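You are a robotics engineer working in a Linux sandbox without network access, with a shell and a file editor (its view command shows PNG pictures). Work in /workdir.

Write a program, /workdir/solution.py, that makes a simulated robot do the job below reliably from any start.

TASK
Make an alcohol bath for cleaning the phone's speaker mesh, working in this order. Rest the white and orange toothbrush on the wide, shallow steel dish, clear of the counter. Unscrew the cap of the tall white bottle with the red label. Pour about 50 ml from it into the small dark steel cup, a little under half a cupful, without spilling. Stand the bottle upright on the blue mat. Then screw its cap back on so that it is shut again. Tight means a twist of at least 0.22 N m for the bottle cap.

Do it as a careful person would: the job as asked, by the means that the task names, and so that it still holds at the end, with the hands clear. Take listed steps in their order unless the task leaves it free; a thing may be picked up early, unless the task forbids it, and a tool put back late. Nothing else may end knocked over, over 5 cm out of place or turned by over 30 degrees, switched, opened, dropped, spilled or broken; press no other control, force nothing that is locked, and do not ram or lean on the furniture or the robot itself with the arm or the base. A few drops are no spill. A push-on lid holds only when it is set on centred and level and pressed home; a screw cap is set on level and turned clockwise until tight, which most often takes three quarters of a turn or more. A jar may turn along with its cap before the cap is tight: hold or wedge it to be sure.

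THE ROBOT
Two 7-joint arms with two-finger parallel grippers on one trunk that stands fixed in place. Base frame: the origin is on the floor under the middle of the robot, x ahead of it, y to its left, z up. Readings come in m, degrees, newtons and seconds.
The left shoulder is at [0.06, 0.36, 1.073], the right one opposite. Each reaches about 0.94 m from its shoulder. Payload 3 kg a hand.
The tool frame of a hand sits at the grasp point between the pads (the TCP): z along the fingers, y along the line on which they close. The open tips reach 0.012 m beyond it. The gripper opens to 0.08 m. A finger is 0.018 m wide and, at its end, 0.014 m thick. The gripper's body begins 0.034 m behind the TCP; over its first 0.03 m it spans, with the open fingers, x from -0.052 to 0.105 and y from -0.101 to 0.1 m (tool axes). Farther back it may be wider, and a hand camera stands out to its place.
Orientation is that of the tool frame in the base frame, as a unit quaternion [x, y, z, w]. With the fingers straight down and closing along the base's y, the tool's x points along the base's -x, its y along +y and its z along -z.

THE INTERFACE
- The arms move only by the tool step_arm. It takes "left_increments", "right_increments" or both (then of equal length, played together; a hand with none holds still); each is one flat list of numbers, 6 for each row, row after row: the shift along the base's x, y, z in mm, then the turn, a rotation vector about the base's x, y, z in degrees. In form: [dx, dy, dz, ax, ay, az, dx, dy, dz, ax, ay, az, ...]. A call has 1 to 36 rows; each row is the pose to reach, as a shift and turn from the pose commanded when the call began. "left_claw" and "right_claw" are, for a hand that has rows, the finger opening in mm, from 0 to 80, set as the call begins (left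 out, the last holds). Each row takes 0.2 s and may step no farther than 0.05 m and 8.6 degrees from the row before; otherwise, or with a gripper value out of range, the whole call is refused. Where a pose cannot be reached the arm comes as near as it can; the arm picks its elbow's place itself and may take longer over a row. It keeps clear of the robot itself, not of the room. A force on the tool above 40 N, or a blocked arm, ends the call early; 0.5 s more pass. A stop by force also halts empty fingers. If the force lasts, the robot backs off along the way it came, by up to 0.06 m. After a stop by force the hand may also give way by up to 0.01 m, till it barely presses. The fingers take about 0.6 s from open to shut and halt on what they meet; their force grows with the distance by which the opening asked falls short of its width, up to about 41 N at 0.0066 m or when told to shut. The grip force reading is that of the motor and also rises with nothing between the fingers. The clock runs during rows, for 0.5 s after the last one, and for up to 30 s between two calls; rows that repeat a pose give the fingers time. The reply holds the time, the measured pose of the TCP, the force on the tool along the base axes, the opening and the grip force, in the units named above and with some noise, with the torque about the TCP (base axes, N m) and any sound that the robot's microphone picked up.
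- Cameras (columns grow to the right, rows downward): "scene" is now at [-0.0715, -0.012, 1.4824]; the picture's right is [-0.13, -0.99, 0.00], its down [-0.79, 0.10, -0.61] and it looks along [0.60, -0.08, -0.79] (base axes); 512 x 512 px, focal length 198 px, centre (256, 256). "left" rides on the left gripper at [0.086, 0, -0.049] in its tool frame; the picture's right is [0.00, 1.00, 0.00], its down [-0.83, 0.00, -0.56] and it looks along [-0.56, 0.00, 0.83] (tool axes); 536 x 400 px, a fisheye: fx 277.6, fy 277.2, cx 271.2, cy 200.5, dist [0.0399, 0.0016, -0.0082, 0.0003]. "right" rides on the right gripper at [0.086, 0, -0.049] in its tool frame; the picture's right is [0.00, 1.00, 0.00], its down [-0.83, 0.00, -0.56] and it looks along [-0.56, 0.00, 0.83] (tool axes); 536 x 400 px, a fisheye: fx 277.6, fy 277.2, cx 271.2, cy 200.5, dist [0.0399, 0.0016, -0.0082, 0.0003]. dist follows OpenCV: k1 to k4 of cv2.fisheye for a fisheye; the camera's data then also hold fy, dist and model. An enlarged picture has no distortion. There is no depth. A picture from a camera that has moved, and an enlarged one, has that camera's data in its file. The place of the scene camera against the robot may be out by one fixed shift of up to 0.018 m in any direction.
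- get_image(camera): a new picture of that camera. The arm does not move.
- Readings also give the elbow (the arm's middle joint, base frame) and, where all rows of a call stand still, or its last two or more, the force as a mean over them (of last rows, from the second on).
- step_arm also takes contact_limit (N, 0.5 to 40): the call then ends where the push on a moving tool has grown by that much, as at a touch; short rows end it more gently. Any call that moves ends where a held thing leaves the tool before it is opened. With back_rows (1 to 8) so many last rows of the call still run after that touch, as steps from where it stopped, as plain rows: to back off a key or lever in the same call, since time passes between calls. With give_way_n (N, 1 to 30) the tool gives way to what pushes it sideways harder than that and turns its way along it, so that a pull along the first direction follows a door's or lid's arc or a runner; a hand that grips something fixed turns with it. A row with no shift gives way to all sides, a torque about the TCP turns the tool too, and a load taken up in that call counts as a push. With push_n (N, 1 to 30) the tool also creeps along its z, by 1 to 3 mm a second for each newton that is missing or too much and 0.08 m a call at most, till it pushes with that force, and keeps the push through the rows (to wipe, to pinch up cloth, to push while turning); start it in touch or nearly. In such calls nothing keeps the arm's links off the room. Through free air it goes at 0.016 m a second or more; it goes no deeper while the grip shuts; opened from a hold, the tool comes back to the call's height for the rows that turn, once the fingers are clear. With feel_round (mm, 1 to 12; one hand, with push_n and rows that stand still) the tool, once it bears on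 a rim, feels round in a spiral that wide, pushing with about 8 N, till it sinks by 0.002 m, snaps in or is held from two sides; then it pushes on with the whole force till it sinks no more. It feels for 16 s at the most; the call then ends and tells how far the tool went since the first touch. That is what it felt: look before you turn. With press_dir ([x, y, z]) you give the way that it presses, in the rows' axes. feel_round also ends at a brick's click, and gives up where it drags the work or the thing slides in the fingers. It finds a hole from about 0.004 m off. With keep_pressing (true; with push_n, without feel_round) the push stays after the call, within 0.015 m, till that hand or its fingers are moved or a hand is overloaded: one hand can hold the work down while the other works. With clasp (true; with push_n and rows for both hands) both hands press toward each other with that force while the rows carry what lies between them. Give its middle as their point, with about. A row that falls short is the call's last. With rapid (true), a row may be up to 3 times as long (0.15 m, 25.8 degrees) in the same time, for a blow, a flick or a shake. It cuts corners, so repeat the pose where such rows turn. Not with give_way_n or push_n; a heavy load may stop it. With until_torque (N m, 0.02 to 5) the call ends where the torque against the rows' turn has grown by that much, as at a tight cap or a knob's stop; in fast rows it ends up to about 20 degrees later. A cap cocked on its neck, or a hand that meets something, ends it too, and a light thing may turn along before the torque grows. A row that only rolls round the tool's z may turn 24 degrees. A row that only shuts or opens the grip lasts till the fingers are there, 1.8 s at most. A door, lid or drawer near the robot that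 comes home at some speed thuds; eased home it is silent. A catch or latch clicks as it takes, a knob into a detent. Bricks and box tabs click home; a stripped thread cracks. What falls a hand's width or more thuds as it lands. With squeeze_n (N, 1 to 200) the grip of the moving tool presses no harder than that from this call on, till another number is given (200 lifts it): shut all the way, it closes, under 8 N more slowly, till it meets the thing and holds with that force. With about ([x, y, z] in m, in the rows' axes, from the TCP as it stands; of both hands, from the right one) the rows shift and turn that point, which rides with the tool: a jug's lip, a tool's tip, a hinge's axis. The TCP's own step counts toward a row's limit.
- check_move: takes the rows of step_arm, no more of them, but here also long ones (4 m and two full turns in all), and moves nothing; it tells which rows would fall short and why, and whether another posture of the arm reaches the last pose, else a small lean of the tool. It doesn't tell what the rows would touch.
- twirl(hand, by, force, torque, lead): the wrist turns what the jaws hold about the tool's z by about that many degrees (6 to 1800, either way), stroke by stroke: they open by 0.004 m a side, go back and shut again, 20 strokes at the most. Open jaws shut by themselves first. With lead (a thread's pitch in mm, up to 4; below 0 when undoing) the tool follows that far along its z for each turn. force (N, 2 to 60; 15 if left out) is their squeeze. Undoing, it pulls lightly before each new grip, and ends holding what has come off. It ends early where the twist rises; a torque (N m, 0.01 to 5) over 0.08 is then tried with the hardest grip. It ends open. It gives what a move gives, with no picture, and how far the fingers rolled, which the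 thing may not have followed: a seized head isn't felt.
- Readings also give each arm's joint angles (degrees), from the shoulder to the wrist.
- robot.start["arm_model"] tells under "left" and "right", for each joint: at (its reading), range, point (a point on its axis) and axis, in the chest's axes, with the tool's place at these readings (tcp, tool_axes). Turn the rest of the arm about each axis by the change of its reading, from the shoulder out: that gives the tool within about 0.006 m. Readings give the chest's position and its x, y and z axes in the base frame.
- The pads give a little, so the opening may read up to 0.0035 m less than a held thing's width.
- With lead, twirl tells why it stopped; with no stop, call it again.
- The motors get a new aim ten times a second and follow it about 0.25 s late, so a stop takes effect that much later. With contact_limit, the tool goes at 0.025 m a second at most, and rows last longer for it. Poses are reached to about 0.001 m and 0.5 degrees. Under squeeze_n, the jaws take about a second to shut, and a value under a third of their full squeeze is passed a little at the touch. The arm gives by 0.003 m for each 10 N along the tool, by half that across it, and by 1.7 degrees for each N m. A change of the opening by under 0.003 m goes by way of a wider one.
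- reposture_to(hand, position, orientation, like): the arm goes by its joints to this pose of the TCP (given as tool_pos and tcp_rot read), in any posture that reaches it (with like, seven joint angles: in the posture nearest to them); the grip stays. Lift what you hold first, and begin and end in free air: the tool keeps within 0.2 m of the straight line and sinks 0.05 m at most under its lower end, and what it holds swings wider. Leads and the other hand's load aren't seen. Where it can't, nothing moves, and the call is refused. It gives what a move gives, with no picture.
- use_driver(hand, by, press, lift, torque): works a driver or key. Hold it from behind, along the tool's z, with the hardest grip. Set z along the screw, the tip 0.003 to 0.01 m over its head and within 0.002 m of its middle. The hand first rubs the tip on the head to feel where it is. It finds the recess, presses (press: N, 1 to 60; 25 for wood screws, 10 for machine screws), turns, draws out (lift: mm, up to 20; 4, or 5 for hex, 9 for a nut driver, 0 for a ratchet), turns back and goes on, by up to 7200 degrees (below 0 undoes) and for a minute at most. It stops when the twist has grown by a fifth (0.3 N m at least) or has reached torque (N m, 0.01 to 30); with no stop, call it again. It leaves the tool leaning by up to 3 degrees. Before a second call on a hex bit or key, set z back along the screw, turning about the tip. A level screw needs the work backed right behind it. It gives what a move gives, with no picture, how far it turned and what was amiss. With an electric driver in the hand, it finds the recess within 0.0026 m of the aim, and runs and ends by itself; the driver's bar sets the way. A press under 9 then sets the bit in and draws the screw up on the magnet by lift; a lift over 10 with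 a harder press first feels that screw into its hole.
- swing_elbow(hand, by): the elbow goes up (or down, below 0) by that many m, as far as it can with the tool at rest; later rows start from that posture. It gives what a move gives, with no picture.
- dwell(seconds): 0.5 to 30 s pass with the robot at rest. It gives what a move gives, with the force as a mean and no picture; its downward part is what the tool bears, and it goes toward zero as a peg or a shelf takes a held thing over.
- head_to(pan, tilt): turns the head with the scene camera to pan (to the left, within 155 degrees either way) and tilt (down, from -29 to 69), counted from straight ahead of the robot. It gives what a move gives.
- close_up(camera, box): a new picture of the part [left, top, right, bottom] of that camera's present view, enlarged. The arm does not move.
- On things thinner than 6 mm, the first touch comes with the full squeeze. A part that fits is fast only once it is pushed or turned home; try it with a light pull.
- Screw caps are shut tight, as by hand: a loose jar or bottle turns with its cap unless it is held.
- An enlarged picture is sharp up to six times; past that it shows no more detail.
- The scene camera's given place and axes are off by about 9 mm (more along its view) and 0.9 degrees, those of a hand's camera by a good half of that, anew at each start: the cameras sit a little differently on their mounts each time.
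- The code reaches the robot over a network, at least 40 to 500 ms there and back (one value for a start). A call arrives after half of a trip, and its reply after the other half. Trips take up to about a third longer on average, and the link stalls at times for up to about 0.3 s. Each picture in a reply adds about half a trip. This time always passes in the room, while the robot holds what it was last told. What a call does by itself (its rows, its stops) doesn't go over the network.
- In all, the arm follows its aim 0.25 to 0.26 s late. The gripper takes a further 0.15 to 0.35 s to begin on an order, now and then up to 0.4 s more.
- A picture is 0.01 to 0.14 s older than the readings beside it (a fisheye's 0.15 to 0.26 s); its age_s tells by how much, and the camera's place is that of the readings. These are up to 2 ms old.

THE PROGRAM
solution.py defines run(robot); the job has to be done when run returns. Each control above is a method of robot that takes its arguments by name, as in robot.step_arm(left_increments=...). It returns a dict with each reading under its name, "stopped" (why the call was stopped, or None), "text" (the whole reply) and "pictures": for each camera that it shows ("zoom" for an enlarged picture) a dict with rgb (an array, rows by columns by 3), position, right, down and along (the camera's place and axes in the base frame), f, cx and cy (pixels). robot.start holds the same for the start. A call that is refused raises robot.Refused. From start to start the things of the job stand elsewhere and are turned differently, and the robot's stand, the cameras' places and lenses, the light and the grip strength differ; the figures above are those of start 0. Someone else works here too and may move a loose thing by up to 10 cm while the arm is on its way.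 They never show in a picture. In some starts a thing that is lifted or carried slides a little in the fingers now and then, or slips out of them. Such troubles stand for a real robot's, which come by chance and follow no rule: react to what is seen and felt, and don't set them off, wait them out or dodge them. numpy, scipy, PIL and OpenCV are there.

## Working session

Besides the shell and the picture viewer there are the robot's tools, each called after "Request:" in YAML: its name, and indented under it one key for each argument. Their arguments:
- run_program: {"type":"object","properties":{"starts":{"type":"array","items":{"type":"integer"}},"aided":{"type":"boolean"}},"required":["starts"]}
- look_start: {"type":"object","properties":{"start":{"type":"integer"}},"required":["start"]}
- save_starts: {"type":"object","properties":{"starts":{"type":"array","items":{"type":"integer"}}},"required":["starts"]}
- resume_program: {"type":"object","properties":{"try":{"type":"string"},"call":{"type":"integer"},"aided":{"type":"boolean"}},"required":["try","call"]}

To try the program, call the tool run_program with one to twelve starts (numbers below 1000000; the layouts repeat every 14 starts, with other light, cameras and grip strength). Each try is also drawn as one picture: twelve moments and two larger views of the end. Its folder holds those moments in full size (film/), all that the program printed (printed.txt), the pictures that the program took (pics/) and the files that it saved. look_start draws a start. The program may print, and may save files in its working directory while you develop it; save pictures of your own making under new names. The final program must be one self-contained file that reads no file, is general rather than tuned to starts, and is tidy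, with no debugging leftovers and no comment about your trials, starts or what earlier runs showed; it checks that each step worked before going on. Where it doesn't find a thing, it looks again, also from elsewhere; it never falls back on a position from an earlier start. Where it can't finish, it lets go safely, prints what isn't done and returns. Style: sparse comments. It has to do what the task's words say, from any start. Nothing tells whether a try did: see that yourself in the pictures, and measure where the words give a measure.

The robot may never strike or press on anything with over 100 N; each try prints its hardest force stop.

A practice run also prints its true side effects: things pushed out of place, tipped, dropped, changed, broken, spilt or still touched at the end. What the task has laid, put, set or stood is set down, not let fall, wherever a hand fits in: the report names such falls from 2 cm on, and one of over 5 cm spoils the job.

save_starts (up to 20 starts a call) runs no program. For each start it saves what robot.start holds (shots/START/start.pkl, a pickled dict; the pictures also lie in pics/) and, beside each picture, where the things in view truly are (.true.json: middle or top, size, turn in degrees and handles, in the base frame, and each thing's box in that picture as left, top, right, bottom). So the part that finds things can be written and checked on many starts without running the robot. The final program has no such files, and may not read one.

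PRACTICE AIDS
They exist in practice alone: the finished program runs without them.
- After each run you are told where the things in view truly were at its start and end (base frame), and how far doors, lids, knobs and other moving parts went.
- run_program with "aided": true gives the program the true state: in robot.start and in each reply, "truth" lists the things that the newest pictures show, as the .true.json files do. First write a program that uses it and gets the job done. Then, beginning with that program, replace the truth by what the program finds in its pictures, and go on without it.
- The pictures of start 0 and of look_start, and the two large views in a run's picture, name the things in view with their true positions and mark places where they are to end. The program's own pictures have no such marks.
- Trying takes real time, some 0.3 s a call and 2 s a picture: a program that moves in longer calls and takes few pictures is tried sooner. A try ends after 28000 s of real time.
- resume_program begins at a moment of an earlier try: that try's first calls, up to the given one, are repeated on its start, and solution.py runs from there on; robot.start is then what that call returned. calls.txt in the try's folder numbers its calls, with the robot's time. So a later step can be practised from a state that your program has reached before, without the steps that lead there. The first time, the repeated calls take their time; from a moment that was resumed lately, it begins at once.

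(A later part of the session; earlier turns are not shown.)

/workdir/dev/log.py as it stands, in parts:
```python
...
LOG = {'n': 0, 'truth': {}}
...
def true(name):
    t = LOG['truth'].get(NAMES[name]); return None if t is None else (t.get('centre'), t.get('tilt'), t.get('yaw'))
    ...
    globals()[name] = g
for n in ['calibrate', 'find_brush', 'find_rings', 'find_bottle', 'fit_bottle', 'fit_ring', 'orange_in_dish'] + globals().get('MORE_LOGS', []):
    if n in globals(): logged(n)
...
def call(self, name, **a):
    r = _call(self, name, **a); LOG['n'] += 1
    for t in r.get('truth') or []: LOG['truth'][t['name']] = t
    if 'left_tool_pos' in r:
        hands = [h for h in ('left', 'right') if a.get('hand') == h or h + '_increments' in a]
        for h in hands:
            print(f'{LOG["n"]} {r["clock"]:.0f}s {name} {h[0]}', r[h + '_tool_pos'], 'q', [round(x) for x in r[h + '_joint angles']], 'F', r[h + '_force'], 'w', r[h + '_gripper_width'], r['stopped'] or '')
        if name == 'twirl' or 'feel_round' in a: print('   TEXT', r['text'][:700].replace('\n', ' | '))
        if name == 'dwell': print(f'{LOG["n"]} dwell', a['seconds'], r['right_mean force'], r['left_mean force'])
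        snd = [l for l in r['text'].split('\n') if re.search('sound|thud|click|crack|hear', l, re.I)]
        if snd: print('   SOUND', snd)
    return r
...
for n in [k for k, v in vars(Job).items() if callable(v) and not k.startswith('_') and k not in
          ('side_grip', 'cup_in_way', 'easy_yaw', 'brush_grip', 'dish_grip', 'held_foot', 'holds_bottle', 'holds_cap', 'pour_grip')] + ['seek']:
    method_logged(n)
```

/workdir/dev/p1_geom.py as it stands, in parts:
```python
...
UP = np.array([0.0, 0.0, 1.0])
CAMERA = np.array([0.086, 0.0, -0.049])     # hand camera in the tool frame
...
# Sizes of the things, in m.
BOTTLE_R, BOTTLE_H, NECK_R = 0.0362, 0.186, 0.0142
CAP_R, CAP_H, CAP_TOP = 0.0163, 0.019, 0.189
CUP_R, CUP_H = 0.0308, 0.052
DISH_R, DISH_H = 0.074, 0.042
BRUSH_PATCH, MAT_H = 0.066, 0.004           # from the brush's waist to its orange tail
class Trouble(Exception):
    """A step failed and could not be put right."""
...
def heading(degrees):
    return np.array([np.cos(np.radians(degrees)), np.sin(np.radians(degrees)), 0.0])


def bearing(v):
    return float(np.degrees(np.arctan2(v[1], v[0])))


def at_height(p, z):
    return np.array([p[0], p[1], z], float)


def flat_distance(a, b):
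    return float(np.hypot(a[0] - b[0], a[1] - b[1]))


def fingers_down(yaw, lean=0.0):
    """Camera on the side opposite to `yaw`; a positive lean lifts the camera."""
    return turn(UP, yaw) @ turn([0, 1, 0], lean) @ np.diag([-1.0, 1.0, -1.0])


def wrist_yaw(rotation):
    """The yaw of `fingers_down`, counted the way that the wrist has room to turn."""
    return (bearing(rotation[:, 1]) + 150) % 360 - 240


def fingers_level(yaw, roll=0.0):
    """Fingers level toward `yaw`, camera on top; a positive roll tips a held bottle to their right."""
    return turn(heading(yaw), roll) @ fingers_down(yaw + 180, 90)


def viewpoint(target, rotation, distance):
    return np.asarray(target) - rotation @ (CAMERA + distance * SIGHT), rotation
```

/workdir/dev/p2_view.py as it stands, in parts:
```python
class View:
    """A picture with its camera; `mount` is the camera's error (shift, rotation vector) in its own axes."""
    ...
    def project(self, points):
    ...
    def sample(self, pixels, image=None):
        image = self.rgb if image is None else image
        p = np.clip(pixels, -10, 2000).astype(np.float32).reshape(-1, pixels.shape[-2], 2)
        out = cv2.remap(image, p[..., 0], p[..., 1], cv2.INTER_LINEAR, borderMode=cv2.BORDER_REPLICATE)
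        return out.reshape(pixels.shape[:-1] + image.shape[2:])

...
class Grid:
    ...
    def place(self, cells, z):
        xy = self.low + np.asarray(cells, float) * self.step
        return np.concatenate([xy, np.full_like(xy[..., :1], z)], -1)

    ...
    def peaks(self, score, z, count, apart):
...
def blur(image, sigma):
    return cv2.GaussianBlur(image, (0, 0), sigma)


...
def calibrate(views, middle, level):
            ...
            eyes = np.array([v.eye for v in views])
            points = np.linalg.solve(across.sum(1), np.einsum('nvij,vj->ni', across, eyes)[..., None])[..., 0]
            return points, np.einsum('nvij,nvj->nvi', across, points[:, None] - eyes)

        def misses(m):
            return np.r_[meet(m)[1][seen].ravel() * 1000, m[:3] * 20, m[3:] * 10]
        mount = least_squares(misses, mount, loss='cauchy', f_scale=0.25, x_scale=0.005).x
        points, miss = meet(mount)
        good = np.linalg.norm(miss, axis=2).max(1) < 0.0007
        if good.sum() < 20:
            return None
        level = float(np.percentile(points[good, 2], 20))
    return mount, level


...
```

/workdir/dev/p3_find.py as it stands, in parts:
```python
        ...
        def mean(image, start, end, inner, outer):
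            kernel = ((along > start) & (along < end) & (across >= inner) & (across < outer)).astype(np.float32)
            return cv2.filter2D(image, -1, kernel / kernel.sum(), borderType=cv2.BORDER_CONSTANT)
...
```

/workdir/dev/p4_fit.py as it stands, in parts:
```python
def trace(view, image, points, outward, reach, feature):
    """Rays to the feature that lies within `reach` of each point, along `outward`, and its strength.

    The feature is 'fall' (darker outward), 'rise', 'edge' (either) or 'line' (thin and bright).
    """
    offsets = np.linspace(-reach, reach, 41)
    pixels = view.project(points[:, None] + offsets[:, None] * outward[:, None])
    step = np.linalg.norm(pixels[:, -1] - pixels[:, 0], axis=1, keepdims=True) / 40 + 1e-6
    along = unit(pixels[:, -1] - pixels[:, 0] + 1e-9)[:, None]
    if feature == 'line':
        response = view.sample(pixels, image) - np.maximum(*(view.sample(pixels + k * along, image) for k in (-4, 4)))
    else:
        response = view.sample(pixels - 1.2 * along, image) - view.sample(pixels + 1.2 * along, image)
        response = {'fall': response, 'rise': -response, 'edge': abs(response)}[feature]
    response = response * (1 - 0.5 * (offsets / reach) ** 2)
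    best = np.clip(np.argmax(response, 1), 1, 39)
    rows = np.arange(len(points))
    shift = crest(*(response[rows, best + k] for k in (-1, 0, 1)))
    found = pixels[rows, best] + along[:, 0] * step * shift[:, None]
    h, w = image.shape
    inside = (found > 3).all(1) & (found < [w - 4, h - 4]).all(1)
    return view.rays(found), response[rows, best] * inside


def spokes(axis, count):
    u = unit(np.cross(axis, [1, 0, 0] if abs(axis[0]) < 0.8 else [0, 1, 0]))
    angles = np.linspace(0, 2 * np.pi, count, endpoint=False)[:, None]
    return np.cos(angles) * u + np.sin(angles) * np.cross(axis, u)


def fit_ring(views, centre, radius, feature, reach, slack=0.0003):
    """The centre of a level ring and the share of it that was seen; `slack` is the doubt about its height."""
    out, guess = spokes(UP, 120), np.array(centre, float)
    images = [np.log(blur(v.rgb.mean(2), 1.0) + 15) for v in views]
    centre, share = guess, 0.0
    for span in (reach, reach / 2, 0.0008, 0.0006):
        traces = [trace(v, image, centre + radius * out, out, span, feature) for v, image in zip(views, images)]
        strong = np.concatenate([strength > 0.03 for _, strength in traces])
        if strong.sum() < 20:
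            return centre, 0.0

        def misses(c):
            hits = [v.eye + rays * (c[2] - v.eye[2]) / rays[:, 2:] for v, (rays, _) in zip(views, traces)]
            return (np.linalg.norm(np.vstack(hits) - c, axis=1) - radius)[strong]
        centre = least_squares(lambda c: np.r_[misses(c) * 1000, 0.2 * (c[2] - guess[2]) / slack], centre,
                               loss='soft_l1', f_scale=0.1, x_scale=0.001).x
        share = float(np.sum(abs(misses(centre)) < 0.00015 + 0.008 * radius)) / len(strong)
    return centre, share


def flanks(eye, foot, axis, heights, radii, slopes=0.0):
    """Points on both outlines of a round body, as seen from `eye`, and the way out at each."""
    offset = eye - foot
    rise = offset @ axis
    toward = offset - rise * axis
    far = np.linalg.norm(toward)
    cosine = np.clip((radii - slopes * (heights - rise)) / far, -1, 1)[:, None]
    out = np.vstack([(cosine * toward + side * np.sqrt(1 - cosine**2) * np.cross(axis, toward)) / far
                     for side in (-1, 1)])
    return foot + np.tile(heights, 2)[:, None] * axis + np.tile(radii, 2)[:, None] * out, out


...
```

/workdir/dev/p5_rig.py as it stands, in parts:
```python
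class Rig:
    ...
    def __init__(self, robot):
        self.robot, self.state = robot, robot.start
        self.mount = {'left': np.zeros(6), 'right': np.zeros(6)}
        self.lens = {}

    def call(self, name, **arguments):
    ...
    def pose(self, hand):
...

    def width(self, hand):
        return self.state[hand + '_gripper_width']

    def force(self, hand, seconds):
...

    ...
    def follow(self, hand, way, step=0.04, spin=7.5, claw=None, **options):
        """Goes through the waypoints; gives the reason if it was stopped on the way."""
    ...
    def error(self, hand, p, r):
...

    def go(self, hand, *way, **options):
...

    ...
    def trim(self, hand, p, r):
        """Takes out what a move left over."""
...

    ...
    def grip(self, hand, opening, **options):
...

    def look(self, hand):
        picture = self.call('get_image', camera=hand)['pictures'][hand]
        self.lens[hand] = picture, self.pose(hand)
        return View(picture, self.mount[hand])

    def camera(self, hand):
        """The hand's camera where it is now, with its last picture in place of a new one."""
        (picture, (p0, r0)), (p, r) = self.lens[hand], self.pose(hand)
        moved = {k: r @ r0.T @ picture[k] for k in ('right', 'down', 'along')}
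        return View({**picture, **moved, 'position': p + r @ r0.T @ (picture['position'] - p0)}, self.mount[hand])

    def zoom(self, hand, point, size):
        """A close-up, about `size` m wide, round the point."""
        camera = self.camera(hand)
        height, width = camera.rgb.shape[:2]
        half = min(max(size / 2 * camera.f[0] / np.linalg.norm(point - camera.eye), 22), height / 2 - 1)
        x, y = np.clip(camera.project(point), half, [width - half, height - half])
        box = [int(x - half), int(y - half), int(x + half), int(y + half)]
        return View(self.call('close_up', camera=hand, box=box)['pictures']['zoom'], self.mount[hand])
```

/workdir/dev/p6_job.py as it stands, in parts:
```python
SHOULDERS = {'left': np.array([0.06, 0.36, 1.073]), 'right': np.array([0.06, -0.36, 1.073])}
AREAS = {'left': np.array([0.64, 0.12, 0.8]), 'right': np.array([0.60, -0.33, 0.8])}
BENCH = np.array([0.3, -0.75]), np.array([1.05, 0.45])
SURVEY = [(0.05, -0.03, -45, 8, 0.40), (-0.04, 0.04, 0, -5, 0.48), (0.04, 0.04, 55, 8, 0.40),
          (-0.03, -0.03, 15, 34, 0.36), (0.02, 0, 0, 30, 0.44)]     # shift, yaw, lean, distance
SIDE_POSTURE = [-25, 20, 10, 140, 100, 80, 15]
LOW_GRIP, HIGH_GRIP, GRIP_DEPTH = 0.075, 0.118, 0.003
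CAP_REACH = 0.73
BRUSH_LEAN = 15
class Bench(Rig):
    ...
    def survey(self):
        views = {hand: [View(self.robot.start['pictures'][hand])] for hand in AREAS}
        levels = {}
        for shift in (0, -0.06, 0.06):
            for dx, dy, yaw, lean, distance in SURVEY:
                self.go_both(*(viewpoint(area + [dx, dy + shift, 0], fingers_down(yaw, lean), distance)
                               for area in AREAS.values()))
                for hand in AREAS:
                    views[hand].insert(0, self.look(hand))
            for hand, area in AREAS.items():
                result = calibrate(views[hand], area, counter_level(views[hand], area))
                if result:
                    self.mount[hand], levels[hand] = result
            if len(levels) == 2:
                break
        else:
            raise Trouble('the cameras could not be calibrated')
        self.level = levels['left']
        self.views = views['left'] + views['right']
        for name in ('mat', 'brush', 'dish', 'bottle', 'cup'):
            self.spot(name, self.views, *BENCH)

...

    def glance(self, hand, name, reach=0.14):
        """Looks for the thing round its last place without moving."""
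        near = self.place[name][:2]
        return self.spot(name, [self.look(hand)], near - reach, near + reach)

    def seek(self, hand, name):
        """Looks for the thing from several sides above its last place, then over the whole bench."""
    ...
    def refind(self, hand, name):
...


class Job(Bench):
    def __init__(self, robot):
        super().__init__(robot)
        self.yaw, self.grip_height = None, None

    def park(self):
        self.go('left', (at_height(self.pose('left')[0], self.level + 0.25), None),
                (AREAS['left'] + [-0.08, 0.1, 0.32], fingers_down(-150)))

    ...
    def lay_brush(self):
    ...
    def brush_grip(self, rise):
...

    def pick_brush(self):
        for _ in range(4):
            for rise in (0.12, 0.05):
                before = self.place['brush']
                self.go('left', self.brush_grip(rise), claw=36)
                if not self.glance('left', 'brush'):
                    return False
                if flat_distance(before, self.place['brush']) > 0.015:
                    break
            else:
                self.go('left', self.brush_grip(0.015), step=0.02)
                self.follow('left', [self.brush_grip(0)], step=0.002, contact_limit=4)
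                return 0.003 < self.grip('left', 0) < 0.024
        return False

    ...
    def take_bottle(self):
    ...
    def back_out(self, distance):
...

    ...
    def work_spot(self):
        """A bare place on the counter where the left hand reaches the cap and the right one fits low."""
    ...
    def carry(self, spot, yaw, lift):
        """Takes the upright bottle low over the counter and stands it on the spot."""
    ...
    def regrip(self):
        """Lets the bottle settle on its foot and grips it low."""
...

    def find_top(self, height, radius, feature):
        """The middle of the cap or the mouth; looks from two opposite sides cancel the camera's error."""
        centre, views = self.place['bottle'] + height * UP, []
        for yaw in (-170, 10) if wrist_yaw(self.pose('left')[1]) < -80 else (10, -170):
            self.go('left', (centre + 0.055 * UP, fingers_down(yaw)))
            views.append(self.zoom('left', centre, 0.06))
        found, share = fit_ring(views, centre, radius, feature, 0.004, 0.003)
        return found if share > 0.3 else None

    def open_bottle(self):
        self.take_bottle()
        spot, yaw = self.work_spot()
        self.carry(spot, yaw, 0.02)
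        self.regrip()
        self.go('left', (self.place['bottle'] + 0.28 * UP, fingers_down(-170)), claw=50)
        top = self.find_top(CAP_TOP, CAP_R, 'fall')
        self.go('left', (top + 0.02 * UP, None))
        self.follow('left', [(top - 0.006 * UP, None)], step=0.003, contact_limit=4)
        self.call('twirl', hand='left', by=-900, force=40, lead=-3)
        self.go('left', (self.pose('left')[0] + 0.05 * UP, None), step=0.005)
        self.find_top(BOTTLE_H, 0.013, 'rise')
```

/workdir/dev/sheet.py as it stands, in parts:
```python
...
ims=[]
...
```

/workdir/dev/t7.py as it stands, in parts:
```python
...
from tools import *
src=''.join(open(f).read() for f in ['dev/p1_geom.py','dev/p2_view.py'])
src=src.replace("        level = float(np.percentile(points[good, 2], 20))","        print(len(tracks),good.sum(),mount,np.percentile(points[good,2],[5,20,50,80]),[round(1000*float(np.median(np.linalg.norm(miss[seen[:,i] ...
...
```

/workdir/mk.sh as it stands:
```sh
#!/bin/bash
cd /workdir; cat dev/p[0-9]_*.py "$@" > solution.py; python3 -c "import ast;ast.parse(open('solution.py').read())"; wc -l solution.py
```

View /workdir/v/a.png

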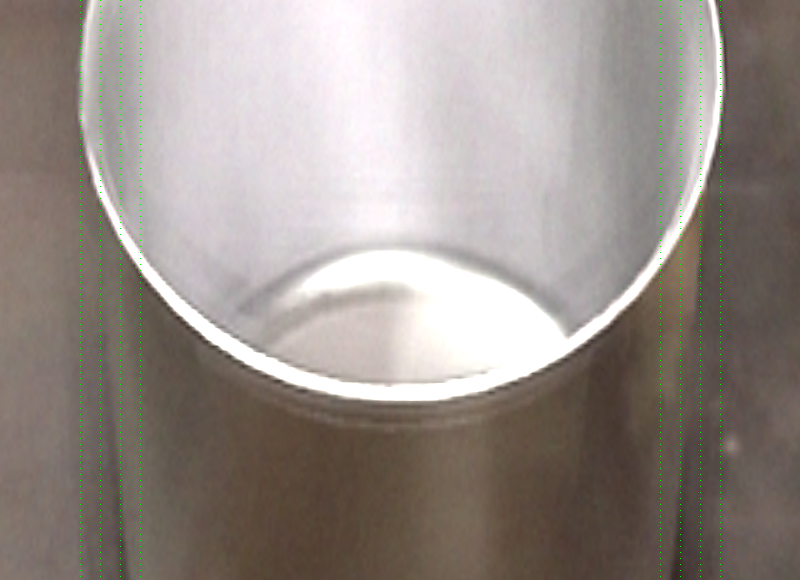

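```bash
cd /workdir && python3 - <<'E'
s=open('dev/p1_geom.py').read()
a=s.index("BOTTLE_R, BOTTLE_H"); b=s.index("DISH_R, DISH_H")
s=s[:a]+'''BOTTLE_R, BOTTLE_H, MOUTH_R = 0.0362, 0.186, 0.01235
CAP_R, CAP_TOP = 0.0164, 0.189
CUP_R, CUP_H = 0.0313, 0.052
CUP_FLOOR, CUP_FLOOR_R, CUP_TAPER = 0.002, 0.0269, 0.065
'''+s[b:]
open('dev/p1_geom.py','w').write(s)

s=open('dev/p4_fit.py').read()
a=s.index("def fit_ring"); b=s.index("def flanks")
s=s[:a]+'''def fit_ring(view, centre, radius, feature, reach, axis=UP, moves=np.eye(3)):
    """The centre of a ring, free to shift along `moves`, and the share of the ring that was seen."""
    out, centre, share = spokes(axis, 120), np.array(centre, float), 0.0
    image = np.log(blur(view.rgb.mean(2), 1.0) + 15)
    for span in (reach, reach / 2, 0.0008, 0.0006):
        rays, strength = trace(view, image, centre + radius * out, out, span, feature)
        rays = rays[strength > 0.03]
        if len(rays) < 30:
            return centre, 0.0

        def misses(shift):
            c = centre + shift @ moves - view.eye
            return (np.linalg.norm(rays * (c @ axis) / (rays @ axis)[:, None] - c, axis=1) - radius) * 1000
        shift = least_squares(lambda x: np.r_[misses(x), 200 * x], np.zeros(len(moves)),
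                              loss='soft_l1', f_scale=0.1, x_scale=0.001).x
        share = float(np.sum(abs(misses(shift)) < 0.2 + 10 * radius)) / len(out)
        centre = centre + shift @ moves
    return centre, share


def find_ring(view, centre, radius, feature, reach, axis=UP, moves=np.eye(3)):
    """Like `fit_ring`, for a ring that may lie up to `reach` away along the first two moves."""
    steps = np.arange(-reach, reach + 1e-6, 0.0005)
    centres = centre + np.stack(np.meshgrid(steps, steps), -1).reshape(-1, 2) @ moves[:2]
    out, image = spokes(axis, 32), np.log(blur(view.rgb.mean(2), 1.5) + 15)
    inner, on, outer = (view.sample(view.project(centres[:, None] + (radius + d) * out), image)
                        for d in (-0.0008, 0, 0.0008))
    response = {'fall': inner - outer, 'rise': outer - inner, 'line': on - np.maximum(inner, outer)}[feature]
    best = centres[np.argmax(np.clip(response, -0.15, 0.15).sum(1))]
    return fit_ring(view, best, radius, feature, 0.0015, axis, moves)


'''+s[b:]
s=s.replace('''        response = {'fall': response, 'rise': -response, 'edge': abs(response)}[feature]''','''        response = response if feature == 'fall' else -response''')
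s=s.replace("The feature is 'fall' (darker outward), 'rise', 'edge' (either) or 'line' (thin and bright).","The feature is 'fall' (darker outward), 'rise' or 'line' (thin and bright).")
s+='''def far_wall(view, rim):
    """The cup's far inner wall, unrolled; rows are WALL_HEIGHTS."""
    around = np.array([heading(bearing(rim - view.eye) + a) for a in np.arange(-32, 33)])
    h = WALL_HEIGHTS[:, None, None]
    points = rim + (h - CUP_H) * UP + (CUP_FLOOR_R + CUP_TAPER * (h - CUP_FLOOR)) * around
    return np.log(view.sample(view.project(points)) + 10)


def cup_volume(empty, wall):
    """Millilitres under the highest line at which the wall differs from the empty cup's."""
    change = np.median(wall - empty, axis=1)
    upper = ndimage.uniform_filter1d(change, 4, axis=0, origin=1)
    edge = np.linalg.norm(upper[5:] - upper[:-5], axis=1)
    rows = np.flatnonzero(edge > 0.05)
    if len(rows) == 0:
        return 0.0
    depth = max(WALL_HEIGHTS[rows[0] + np.argmax(edge[rows[0]:rows[0] + 6]) + 1] - CUP_FLOOR, 0)
    return float(np.pi * (CUP_FLOOR_R + CUP_TAPER * depth / 2) ** 2 * depth * 1e6)


'''
s="WALL_HEIGHTS = np.arange(0.047, 0.001, -0.00025)\n\n\n"+s
open('dev/p4_fit.py','w').write(s)

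s=open('dev/p5_rig.py').read()
a=s.index("    def look(self"); b=s.index("    def camera(self")
s=s[:a]+'''    def still(self, hand, name, **arguments):
        """A picture taken with the hand at rest."""
        for _ in range(4):
            picture = self.call(name, camera=hand, **arguments)['pictures']['zoom' if arguments else hand]
            if np.linalg.norm(picture['position'] - self.camera(hand).data['position']) < 0.0005:
                break
            self.call('dwell', seconds=1)
        return picture

    def look(self, hand):
        return View(self.still(hand, 'get_image'), self.mount[hand])

'''+s[b:]
s=s.replace("        self.lens = {}\n","        self.lens = {hand: (robot.start['pictures'][hand], self.pose(hand)) for hand in self.mount}\n")
s=s.replace("with its last picture in place","with its first picture in place")
s=s.replace("View(self.call('close_up', camera=hand, box=box)['pictures']['zoom'], self.mount[hand])","View(self.still(hand, 'close_up', box=box), self.mount[hand])")
open('dev/p5_rig.py','w').write(s)

s=open('dev/p2_view.py').read()
s=s.replace("good = np.linalg.norm(miss, axis=2).max(1) < 0.0007\n        if good.sum() < 20:","good = np.linalg.norm(miss, axis=2).max(1) < 0.0009\n        if good.sum() < max(20, 0.3 * len(good)):")
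open('dev/p2_view.py','w').write(s)

s=open('dev/p6_job.py').read()
s=s.replace('''SURVEY = [(0.05, -0.03, -45, 8, 0.40), (-0.04, 0.04, 0, -5, 0.48), (0.04, 0.04, 55, 8, 0.40),
          (-0.03, -0.03, 15, 34, 0.36), (0.02, 0, 0, 30, 0.44)]     # shift, yaw, lean, distance''','''SURVEY = [(0.05, -0.03, -45, 8, 0.40), (0, 0.04, 0, -5, 0.48), (0.04, 0.04, 55, 8, 0.40),
          (-0.06, -0.02, 15, 30, 0.36), (0, 0, 0, 20, 0.43)]        # shift, yaw, lean, distance''')
s=s.replace("            if len(levels) == 2:\n","            if len(levels) == 2 and abs(levels['left'] - levels['right']) < 0.004:\n")
s=s.replace("self.level = levels['left']","self.level = (levels['left'] + levels['right']) / 2")
s=s.replace('''                self.follow('left', [self.brush_grip(0)], step=0.002, contact_limit=4)
''','''                self.follow('left', [self.brush_grip(-0.007)], step=0.0015, contact_limit=3)
                self.go('left', (self.pose('left')[0] + 0.002 * UP, None))
''')
a=s.index("    def find_top(")
s=s[:a]+'''    def find_top(self, height, radius, feature):
        """The middle of the cap or the mouth; looks from two opposite sides cancel the camera's error."""
        centre = self.place['bottle'] + height * UP
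        for rise in (0.055, 0.08):
            fits = []
            for yaw in (-210, -30) if wrist_yaw(self.pose('left')[1]) < -120 else (-30, -210):
                self.go('left', (centre + rise * UP, fingers_down(yaw)), step=0.03)
                fits.append(find_ring(self.zoom('left', centre, 0.07), centre, radius, feature, 0.012))
            found = [c for c, share in fits if share > 0.6 and abs(c[2] - centre[2]) < 0.006]
            if found and flat_distance(found[0], found[-1]) < 0.005:
                return np.mean(found, 0)
        return None

    def holds_cap(self):
        return 0.028 < self.width('left') < 0.036

    def open_bottle(self):
        self.take_bottle()
        spot, yaw = self.work_spot()
        self.carry(spot, yaw, 0.02)
        self.regrip()
        self.go('left', (self.place['bottle'] + 0.28 * UP, fingers_down(-170)), claw=50)
        top = self.find_top(CAP_TOP, CAP_R, 'fall')
        if top is None:
            raise Trouble('the cap was not found')
        self.go('left', (top + 0.02 * UP, None))
        self.follow('left', [(at_height(top, self.level + CAP_TOP - CAP_GRIP), None)], step=0.003, contact_limit=4)
        for _ in range(3):
            reply = self.call('twirl', hand='left', by=-900, force=40, lead=-PITCH)
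            if self.holds_cap():
                break
        else:
            raise Trouble(f'the cap did not come off ({reply["stopped"]})')
        self.go('left', (self.pose('left')[0] + 0.05 * UP, None), step=0.005)
        if self.find_top(BOTTLE_H, MOUTH_R, 'rise') is None:
            raise Trouble('the open mouth was not seen')

    # The pour

    def watch_cup(self):
        """Takes the left camera to where it sees the cup's far wall, and finds the rim."""
        for _ in range(4):
            cup = self.place['cup']
            yaw = bearing(cup - SHOULDERS['left'])
            away = max(flat_distance(cup, SHOULDERS['left']) - 0.70, 0.26)
            r = fingers_down(yaw, -28)
            eye = cup - away * heading(yaw) + (CUP_H + 1.04 * away) * UP
            self.go('left', (eye - r @ CAMERA, r))
            if not self.glance('left', 'cup'):
                self.seek('left', 'cup')
            elif flat_distance(cup, self.place['cup']) < 0.02 and self.read_cup():
                return
        raise Trouble('the cup could not be watched')

    def read_cup(self):
        """A close-up of the cup and the lip above it, if the rim is still about where it was."""
        rim = self.place['cup'] + CUP_H * UP
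        view = self.zoom('left', rim + 0.028 * UP, 0.15)
        rim, share = find_ring(view, rim, CUP_R, 'line', 0.008, moves=np.eye(3)[:2])
        if share < 0.5:
            return None
        self.place['cup'] = at_height(rim, self.level)
        return view

    def pour_grip(self, tilt, back=0.0, rise=0.0):
        """The bottle tipped to the left of the fingers, its lip over the cup's middle when level."""
        along = (self.mouth[0] + back) * heading(self.yaw + 90) + self.mouth[2] * heading(self.yaw)
        return self.place['cup'] - along + (POUR_HEIGHT + rise) * UP, fingers_level(self.yaw, -tilt)

    def find_mouth(self, view):
        """Notes where the mouth sits in the right hand, in case the bottle has slid or turned."""
        p, r = self.pose('right')
        found, share = find_ring(view, p + r @ self.mouth, MOUTH_R, 'rise', 0.035, r[:, 0], r.T[[0, 2]])
        if share > 0.4:
            self.mouth = (found - p) @ r
        return share > 0.4

    def round_cup(self):
        """Waypoints of the upright bottle behind the cup, from its left to its right."""
        cup = self.place['cup'] + (LOW_GRIP + 0.062) * UP
        return [(cup + 0.125 * heading(a), fingers_level(self.yaw)) for a in (60, 25, -10)] + \\
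               [self.pour_grip(0, 0.03, 0.015)]

    def pour(self):
        self.mouth = np.array([BOTTLE_H - LOW_GRIP, 0, GRIP_DEPTH])
        self.go('left', (self.pose('left')[0] + 0.04 * UP, None))
        self.watch_cup()
        self.yaw = 40
        self.go('right', (at_height(self.pose('right')[0], self.level + LOW_GRIP + 0.062), None), step=0.01)
        self.go('right', *self.round_cup(), step=0.018, spin=3)
        self.go('right', self.pour_grip(70, 0.03, 0.015), spin=4)
        self.watch_cup()
        self.find_mouth(self.read_cup())
        self.go('right', self.pour_grip(76), step=0.008, spin=2)
        self.dose()
        self.go('right', self.pour_grip(70), self.pour_grip(60, 0.03, 0.015), self.pour_grip(0, 0.03, 0.015),
                step=0.01, spin=4)

    def roll(self, degrees, rest=1):
        rows = [0, 0, 0, *(-degrees * heading(self.yaw))]
        self.call('step_arm', right_increments=[float(x) for x in rows] * rest)

    def dose(self):
        pass

    # The mat

    def mat_spot(self):
        self.park()
        self.refind('left', 'mat')
        grid, inside = self.blue
        off = np.linalg.norm(grid.points(self.level) - self.place['mat'], axis=-1)
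        return grid.peaks(np.minimum(inside, 0.055) - 0.15 * off, self.level + MAT_H / 2, 1, 0.01)[0][0]

    def stand_bottle(self):
        spot = self.mat_spot()
        self.go('right', *self.round_cup()[::-1], step=0.018, spin=3)
        self.carry(spot, 45, 0.03)
        self.regrip()

    def shut_bottle(self):
        self.go('left', (self.place['bottle'] + 0.28 * UP, None))
        mouth = self.find_top(BOTTLE_H, MOUTH_R, 'rise')
        if mouth is None:
            raise Trouble('the mouth was not found')
        shut = mouth + (CAP_TOP - CAP_GRIP - BOTTLE_H) * UP
        self.go('left', (mouth + 0.055 * UP, fingers_down(-120)), (shut + 0.025 * UP, None), step=0.02)
        self.trim('left', shut + 0.025 * UP, fingers_down(-120))
        self.follow('left', [(shut, None)], step=0.001, contact_limit=3)
        self.call('twirl', hand='left', by=900, force=30, torque=0.35, lead=PITCH)
        self.grip('left', 55)
        self.go('left', (self.pose('left')[0] + 0.06 * UP, None), step=0.01)
        self.find_top(CAP_TOP, CAP_R, 'fall')
        self.back_out(0.07)
        self.park()


'''
s=s.replace("CAP_REACH = 0.73","CAP_REACH, CAP_GRIP, PITCH = 0.73, 0.004, 3\nPOUR_HEIGHT = 0.122")
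s=s.replace("self.yaw, self.grip_height = None, None","self.yaw, self.grip_height, self.mouth = None, None, None")
s=s.replace('''    def glance(self, hand, name, reach=0.14):
        """Looks for the thing round its last place without moving."""
        near = self.place[name][:2]''','''    def glance(self, hand, name):
        """Looks for the thing round its last place without moving."""
        near, reach = self.place[name][:2], 0.28 if name == 'mat' else 0.14''')
s=s.replace("(AREAS['left'] + [-0.08, 0.1, 0.32], fingers_down(-150)))","viewpoint(AREAS['left'] + [-0.04, 0.04, 0], fingers_down(-50, 12), 0.42))")
open('dev/p6_job.py','w').write(s)
E
sed -i "s/'fit_ring', 'orange_in_dish'/'find_ring', 'cup_volume', 'orange_in_dish'/; s/'pour_grip')/'pour_grip', 'round_cup')/; s/r\['text'\]\[:700\]/r['text'][-420:]/" dev/log.py
cat > dev/run2.py <<'E'
def weigh(self, n):
    w = -np.mean([self.force('right', 30)[2] for _ in range(n)]); print('WEIGHT', round(w, 4)); return w
def dose(self):
    view = self.read_cup(); self.find_mouth(view); print('MOUTH', self.mouth, true('bottle'))
    self.go('right', self.pour_grip(82), step=0.008, spin=2)
    weigh(self, 8)
    rim = self.place['cup'] + CUP_H * UP
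    empty = far_wall(self.read_cup(), rim)
    tilt = 82
    for step, waits in [(3, [2]), (1, [2]), (1, [1, 3]), (1, [0, 0, 1, 2, 4, 8]), (1, [0, 0, 1, 2, 4, 8]), (0.5, [0, 1, 2, 4, 8])]:
        self.roll(step); tilt += step
        for w in waits:
            if w: self.call('dwell', seconds=w)
            v = cup_volume(empty, far_wall(self.read_cup(), rim)); print('VOL', tilt, self.state['clock'], round(v, 1))
        if v > 55: break
    self.roll(-6); self.call('dwell', seconds=3)
    print('VOL', cup_volume(empty, far_wall(self.read_cup(), rim)))
    weigh(self, 8)
Job.dose = dose
def run(robot):
    for t in robot.start.get('truth') or []: LOG['truth'][t['name']] = t
    job = Job(robot)
    try:
        job.survey(); job.lay_brush(); job.open_bottle(); job.pour(); job.stand_bottle(); job.shut_bottle(); job.look('left'); print(true('cap'), true('bottle'))
    except Exception:
        traceback.print_exc(file=__import__('sys').stdout)
    print(' \n' * 700)
E
./mk.sh dev/log.py dev/run2.py
```

```text
1147 solution.py
```

Request:
run_program:
  starts: [0]
  aided: true

```text
start 0: the program ran to its end; ended at 293 s after 139 calls; force stops 0; side effects: alcohol bottle is still touched; alcohol bottle/cap is still touched; picture: runs/011_start0/film.png
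truly, at the start (base frame, m): toothbrush middle [0.556, 0.033, 0.809], turned -113.0 degrees; steel parts dish middle [0.85, 0.11, 0.821], turned -90.0 degrees; alcohol bottle middle [0.545, -0.196, 0.893], turned -27.0 degrees; steel rinse cup middle [0.573, -0.346, 0.826], turned -151.0 degrees; silicone repair mat middle [0.628, 0.137, 0.802], turned -90.0 degrees; bottle cap middle [0.545, -0.196, 0.98], turned -27.0 degrees; sim tray middle [0.721, 0.136, 0.803], turned -100.0 degrees; pink swivel cap middle [0.755, 0.123, 0.808], turned to -0.0 degrees (shut 0.0, open 360.0); phone back cover middle [0.73, 0.223, 0.808], turned 94.0 degrees; pry pick middle [0.621, 0.243, 0.802], turned -80.0 degrees; pink screwdriver middle [0.748, 0.068, 0.806], turned 83.0 degrees; tape roll middle [0.808, 0.004, 0.816], turned -31.0 degrees; black wrapper middle [0.687, -0.199, 0.8]; glue tube middle [0.758, -0.049, 0.809], turned -165.0 degrees; microfibre cloth middle [0.687, -0.125, 0.805]; used display pouch middle [0.668, 0.387, 0.806], turned 169.0 degrees
truly, at the end (base frame, m): toothbrush middle [0.875, 0.096, 0.835], turned 163.0 degrees; steel parts dish middle [0.85, 0.11, 0.821], turned -90.0 degrees; alcohol bottle middle [0.551, -0.15, 0.893], turned -33.0 degrees; steel rinse cup middle [0.573, -0.346, 0.826], turned -151.0 degrees; silicone repair mat middle [0.628, 0.137, 0.802], turned -90.0 degrees; bottle cap middle [0.484, -0.216, 1.113], turned -61.0 degrees; microfibre cloth middle [0.687, -0.125, 0.805]; black wrapper middle [0.687, -0.199, 0.8]; camera module middle [0.725, -0.149, 0.806], turned -115.0 degrees; old battery middle [0.74, -0.132, 0.802], turned -124.0 degrees; plastic scrap middle [0.775, -0.178, 0.8], turned -125.0 degrees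; red lead middle [0.726, -0.298, 0.805]; glue tube middle [0.758, -0.049, 0.809], turned -165.0 degrees; lead connector middle [0.754, -0.264, 0.802], turned -100.0 degrees; teal phone middle [0.806, -0.214, 0.806], turned -89.0 degrees; short lead middle [0.782, -0.283, 0.803]
truly, parts that move: pink swivel cap turns from 0 (shut) to 360 (open) degrees: -0 at the start, -0 to -0 on the way, -0 at the end
.4, -0.1] w 0.0317 
Traceback (most recent call last):
  File "solution.py", line 1144, in run
    job.survey(); job.lay_brush(); job.open_bottle(); job.pour(); job.stand_bottle(); job.shut_bottle(); job.look('left'); print(true('cap'), true('bottle'))
                                                      ~~~~~~~~^^
  File "solution.py", line 1116, in g
    print(f'>> {name}', short(a)); r = f(self, *a, **k); print(f'<< {name}', short(r)); return r
                                       ~^^^^^^^^^^^^^^^
  File "solution.py", line 1024, in pour
    self.watch_cup()
    ~~~~~~~~~~~~~~^^
  File "solution.py", line 1116, in g
    print(f'>> {name}', short(a)); r = f(self, *a, **k); print(f'<< {name}', short(r)); return r
                                       ~^^^^^^^^^^^^^^^
  File "solution.py", line 985, in watch_cup
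    self.go('left', (eye - r @ CAMERA, r))
    ~~~~~~~^^^^^^^^^^^^^^^^^^^^^^^^^^^^^^^
  File "solution.py", line 589, in go
    raise Trouble(f'the {hand} arm did not arrive ({stopped})')
<run_path>.Trouble: the left arm did not arrive (fell short by 3 mm and 6 degrees)
```

```bash
cd /workdir && sed -i "s/print(' \\\\n' \* 700)/print('=' * 3000)/" dev/run2.py; grep calibrate runs/011_start0/printed.txt; sed -n '/>> find_top/,/Traceback/p' runs/011_start0/printed.txt | cut -c1-190 | head -60; python3 dev/sheet.py v/a.png 3 536 $(ls runs/011_start0/pics/*.png | tail -12 | head -3)
```

```text
   [43] calibrate ([-0.0054 -0.0007  0.0088  0.0004  0.0056 -0.0007],0.7980)
   [43] calibrate ([-0.0065 -0.0007 -0.0068  0.0091 -0.0069 -0.0081],0.7992)
>> find_top (0.1890,0.0164,fall)
117 204s step_arm l [0.5501, -0.1503, 1.0426] q [16, 37, 41, 79, -24, 73, -151] F [-0.4, 0.0, 0.3] w 0.0497 
   [118] find_ring ([ 0.5499 -0.1494  0.9885],0.9917)
119 210s step_arm l [0.5513, -0.1503, 1.0423] q [34, 31, 17, 80, -9, 70, -2] F [0.4, 1.2, -0.7] w 0.0497 
120 212s step_arm l [0.551, -0.1506, 1.0426] q [36, 31, 13, 79, -7, 71, 20] F [-0.3, 0.6, -0.3] w 0.0497 
   [121] find_ring ([ 0.5506 -0.1501  0.9894],0.9667)
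<< find_top [ 0.5503 -0.1498  0.9889]
122 214s step_arm l [0.5496, -0.1507, 1.0089] q [36, 32, 13, 82, -8, 66, 20] F [-0.2, -1.1, -0.1] w 0.0497 
123 218s step_arm l [0.5499, -0.1487, 0.9838] q [36, 33, 13, 84, -8, 63, 21] F [-1.0, 0.7, -0.2] w 0.0497 
124 260s twirl l [0.5501, -0.1504, 0.9937] q [47, 32, -1, 84, 1, 63, 106] F [0.6, -0.2, -0.4] w 0.0317 it has come off its thread and is still held
   TEXT  4.0] | right_moment: [-0.02, 0.03, 0.02] | right_gripper_width: 0.0704 | right_finger_force: 41.2 | right_joint angles: [9.0, 23.9, 1.9, 147.3, 145.2, 82.5, 4.4] | right_elbow: [0.2
125 264s step_arm l [0.5498, -0.15, 1.0438] q [47, 30, -1, 80, 1, 70, 106] F [-0.2, 0.2, 0.6] w 0.0317 
>> find_top (0.1860,0.0123,rise)
126 268s step_arm l [0.5508, -0.1499, 1.0391] q [37, 31, 12, 80, -6, 70, 20] F [-1.1, 0.6, 0.6] w 0.0317 
   [127] find_ring ([ 0.5514 -0.1504  0.9854],1.0000)
128 275s step_arm l [0.551, -0.1504, 1.0403] q [19, 36, 37, 79, -21, 72, -131] F [-0.4, -0.9, -0.4] w 0.0317 
129 277s step_arm l [0.5509, -0.1509, 1.0393] q [17, 37, 40, 79, -24, 73, -151] F [0.0, 0.7, 0.2] w 0.0317 
131 dwell 1 [-0.24, 0.36, 4.05] [0.18, -0.18, -0.03]
133 dwell 1 [-0.4, 0.59, 3.9] [0.06, 0.37, -0.11]
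135 dwell 1 [-0.33, 0.35, 4.08] [0.07, -0.16, -0.24]
137 dwell 1 [-0.13, 0.56, 3.8] [0.03, -0.13, -0.11]
   [137] find_ring ([ 0.55   -0.1492  0.9854],1.0000)
<< find_top [ 0.5507 -0.1498  0.9854]
<< open_bottle None
>> pour ()
138 288s step_arm l [0.5511, -0.1506, 1.0791] q [18, 36, 40, 75, -23, 78, -152] F [0.2, -0.3, -0.3] w 0.0317 
>> watch_cup ()
139 293s step_arm l [0.4827, -0.2133, 1.1171] q [33, 16, 22, 101, -7, 38, -2] F [0.1, 0.4, -0.1] w 0.0317 
Traceback (most recent call last):
```

View /workdir/v/a.png

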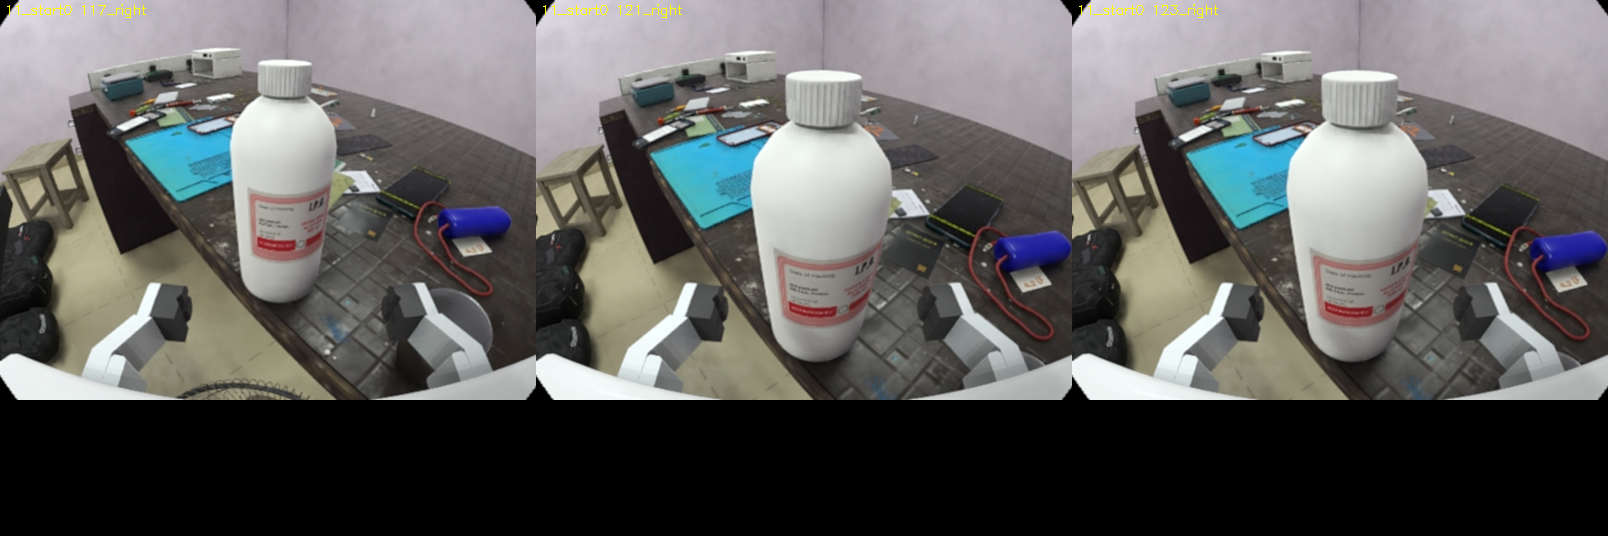

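```bash
cd /workdir && python3 - <<'E'
s=open('dev/p5_rig.py').read()
s=s.replace("< 0.0005:","< 0.0012:")
open('dev/p5_rig.py','w').write(s)
s=open('dev/p6_job.py').read()
s=s.replace('''            yaw = bearing(cup - SHOULDERS['left'])
            away = max(flat_distance(cup, SHOULDERS['left']) - 0.70, 0.26)
''','''            far = flat_distance(cup, SHOULDERS['left'])
            yaw = bearing(cup - SHOULDERS['left']) - np.interp(far, [0.9, 1.05], [25, 8])
            away = max(far - 0.69, 0.3)
''')
open('dev/p6_job.py','w').write(s)
E
cat > dev/stages.py <<'E'
import base64, pickle, sys
STAGES = ['survey', 'lay_brush', 'open_bottle', 'pour', 'stand_bottle', 'shut_bottle']
SKIP = ('robot', 'state', 'lens', 'views', 'blue', 'outline')
def run(robot):
    first = 0
    if 'RESUME' in globals():
        first, LOG['n'], saved = pickle.loads(base64.b64decode(RESUME))
        st = dict(robot.dwell(seconds=1)); st['pictures'] = {h: robot.get_image(camera=h)['pictures'][h] for h in ('left', 'right')}
        LOG['n'] += 3; robot.start = st
        job = Job(robot); vars(job).update(saved)
    else:
        for t in robot.start.get('truth') or []: LOG['truth'][t['name']] = t
        job = Job(robot)
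    try:
        for i in range(first, globals().get('LAST', len(STAGES))):
            print('STATE', i, LOG['n'], base64.b64encode(pickle.dumps((i, LOG['n'], {k: v for k, v in vars(job).items() if k not in SKIP}))).decode())
            getattr(job, STAGES[i])()
        print('ALL DONE', true('cap'), true('bottle'))
    except Exception:
        traceback.print_exc(file=sys.stdout)
    print('=' * 3000)
E
python3 - <<'E'
s=open('/workdir/dev/run2.py').read()
open('/workdir/dev/x_dose.py','w').write(s[:s.index('def run(')])
E
cat > res.sh <<'E'
#!/bin/bash
# res.sh RUN STAGE extra files...
cd /workdir; L=$(grep "^STATE $2 " runs/$1/printed.txt); echo "RESUME = '$(echo $L | cut -d' ' -f4)'" > dev/resume.py; echo "call $(echo $L | cut -d' ' -f3)"; shift; shift
./mk.sh dev/log.py "$@" dev/resume.py dev/stages.py
E
cat > lg.sh <<'E'
#!/bin/bash
# lg.sh RUN from [to]
sed -n "/$2/,/${3:-=====}/p" /workdir/runs/$1/printed.txt | grep -v "^STATE\|^====\|TEXT" | cut -c1-${W:-170}
E
chmod +x res.sh lg.sh; ./mk.sh dev/log.py dev/x_dose.py dev/stages.py
```

```text
1161 solution.py
```

Request:
run_program:
  starts: [0]
  aided: true

```text
start 0: the program ran to its end; ended at 966 s after 200 calls; force stops 0; side effects: none; picture: runs/012_start0/film.png
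truly, at the start (base frame, m): toothbrush middle [0.556, 0.033, 0.809], turned -113.0 degrees; steel parts dish middle [0.85, 0.11, 0.821], turned -90.0 degrees; alcohol bottle middle [0.545, -0.196, 0.893], turned -27.0 degrees; steel rinse cup middle [0.573, -0.346, 0.826], turned -151.0 degrees; silicone repair mat middle [0.628, 0.137, 0.802], turned -90.0 degrees; bottle cap middle [0.545, -0.196, 0.98], turned -27.0 degrees; sim tray middle [0.721, 0.136, 0.803], turned -100.0 degrees; pink swivel cap middle [0.755, 0.123, 0.808], turned to -0.0 degrees (shut 0.0, open 360.0); phone back cover middle [0.73, 0.223, 0.808], turned 94.0 degrees; pry pick middle [0.621, 0.243, 0.802], turned -80.0 degrees; pink screwdriver middle [0.748, 0.068, 0.806], turned 83.0 degrees; tape roll middle [0.808, 0.004, 0.816], turned -31.0 degrees; black wrapper middle [0.687, -0.199, 0.8]; glue tube middle [0.758, -0.049, 0.809], turned -165.0 degrees; microfibre cloth middle [0.687, -0.125, 0.805]; used display pouch middle [0.668, 0.387, 0.806], turned 169.0 degrees
truly, at the end (base frame, m): toothbrush middle [0.875, 0.094, 0.836], turned 164.0 degrees; steel parts dish middle [0.85, 0.11, 0.821], turned -90.0 degrees; alcohol bottle middle [0.626, 0.136, 0.895], turned -32.0 degrees; steel rinse cup middle [0.573, -0.346, 0.826], turned -151.0 degrees; silicone repair mat middle [0.628, 0.137, 0.802], turned -90.0 degrees; bottle cap middle [0.626, 0.136, 0.982], turned 63.0 degrees; sim tray middle [0.721, 0.136, 0.803], turned -100.0 degrees; sim card middle [0.721, 0.137, 0.803], turned -101.0 degrees; pry pick middle [0.621, 0.243, 0.802], turned -80.0 degrees; pink screwdriver middle [0.748, 0.068, 0.806], turned 83.0 degrees; pink swivel cap middle [0.755, 0.123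, 0.808], turned to 0.0 degrees (shut 0.0, open 360.0); phone back cover middle [0.73, 0.223, 0.808], turned 94.0 degrees; glue tube middle [0.758, -0.049, 0.809], turned -165.0 degrees; tape roll middle [0.808, 0.004, 0.816], turned -31.0 degrees; opened phone middle [0.569, 0.39, 0.81], turned -80.0 degrees; used display pouch middle [0.668, 0.388, 0.805], turned 169.0 degrees
truly, parts that move: pink swivel cap turns from 0 (shut) to 360 (open) degrees: -0 at the start, -0 to -0 on the way, 0 at the end
============================================================================================================================================================================================================================================================================================================================================================================================================================================================================================================================================================================================================================================================================================================================================================================================================================================================================================================================================================================================================================================================================================================================================================================================================================================================================================================================================================================================================================================================================================================================================================================================================================================================================================================================================================================================================================================================================================================================================================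=======================================================================================================================================================================================================================================================================================================================================================================================================================================================================================================================================================================================================================================
```

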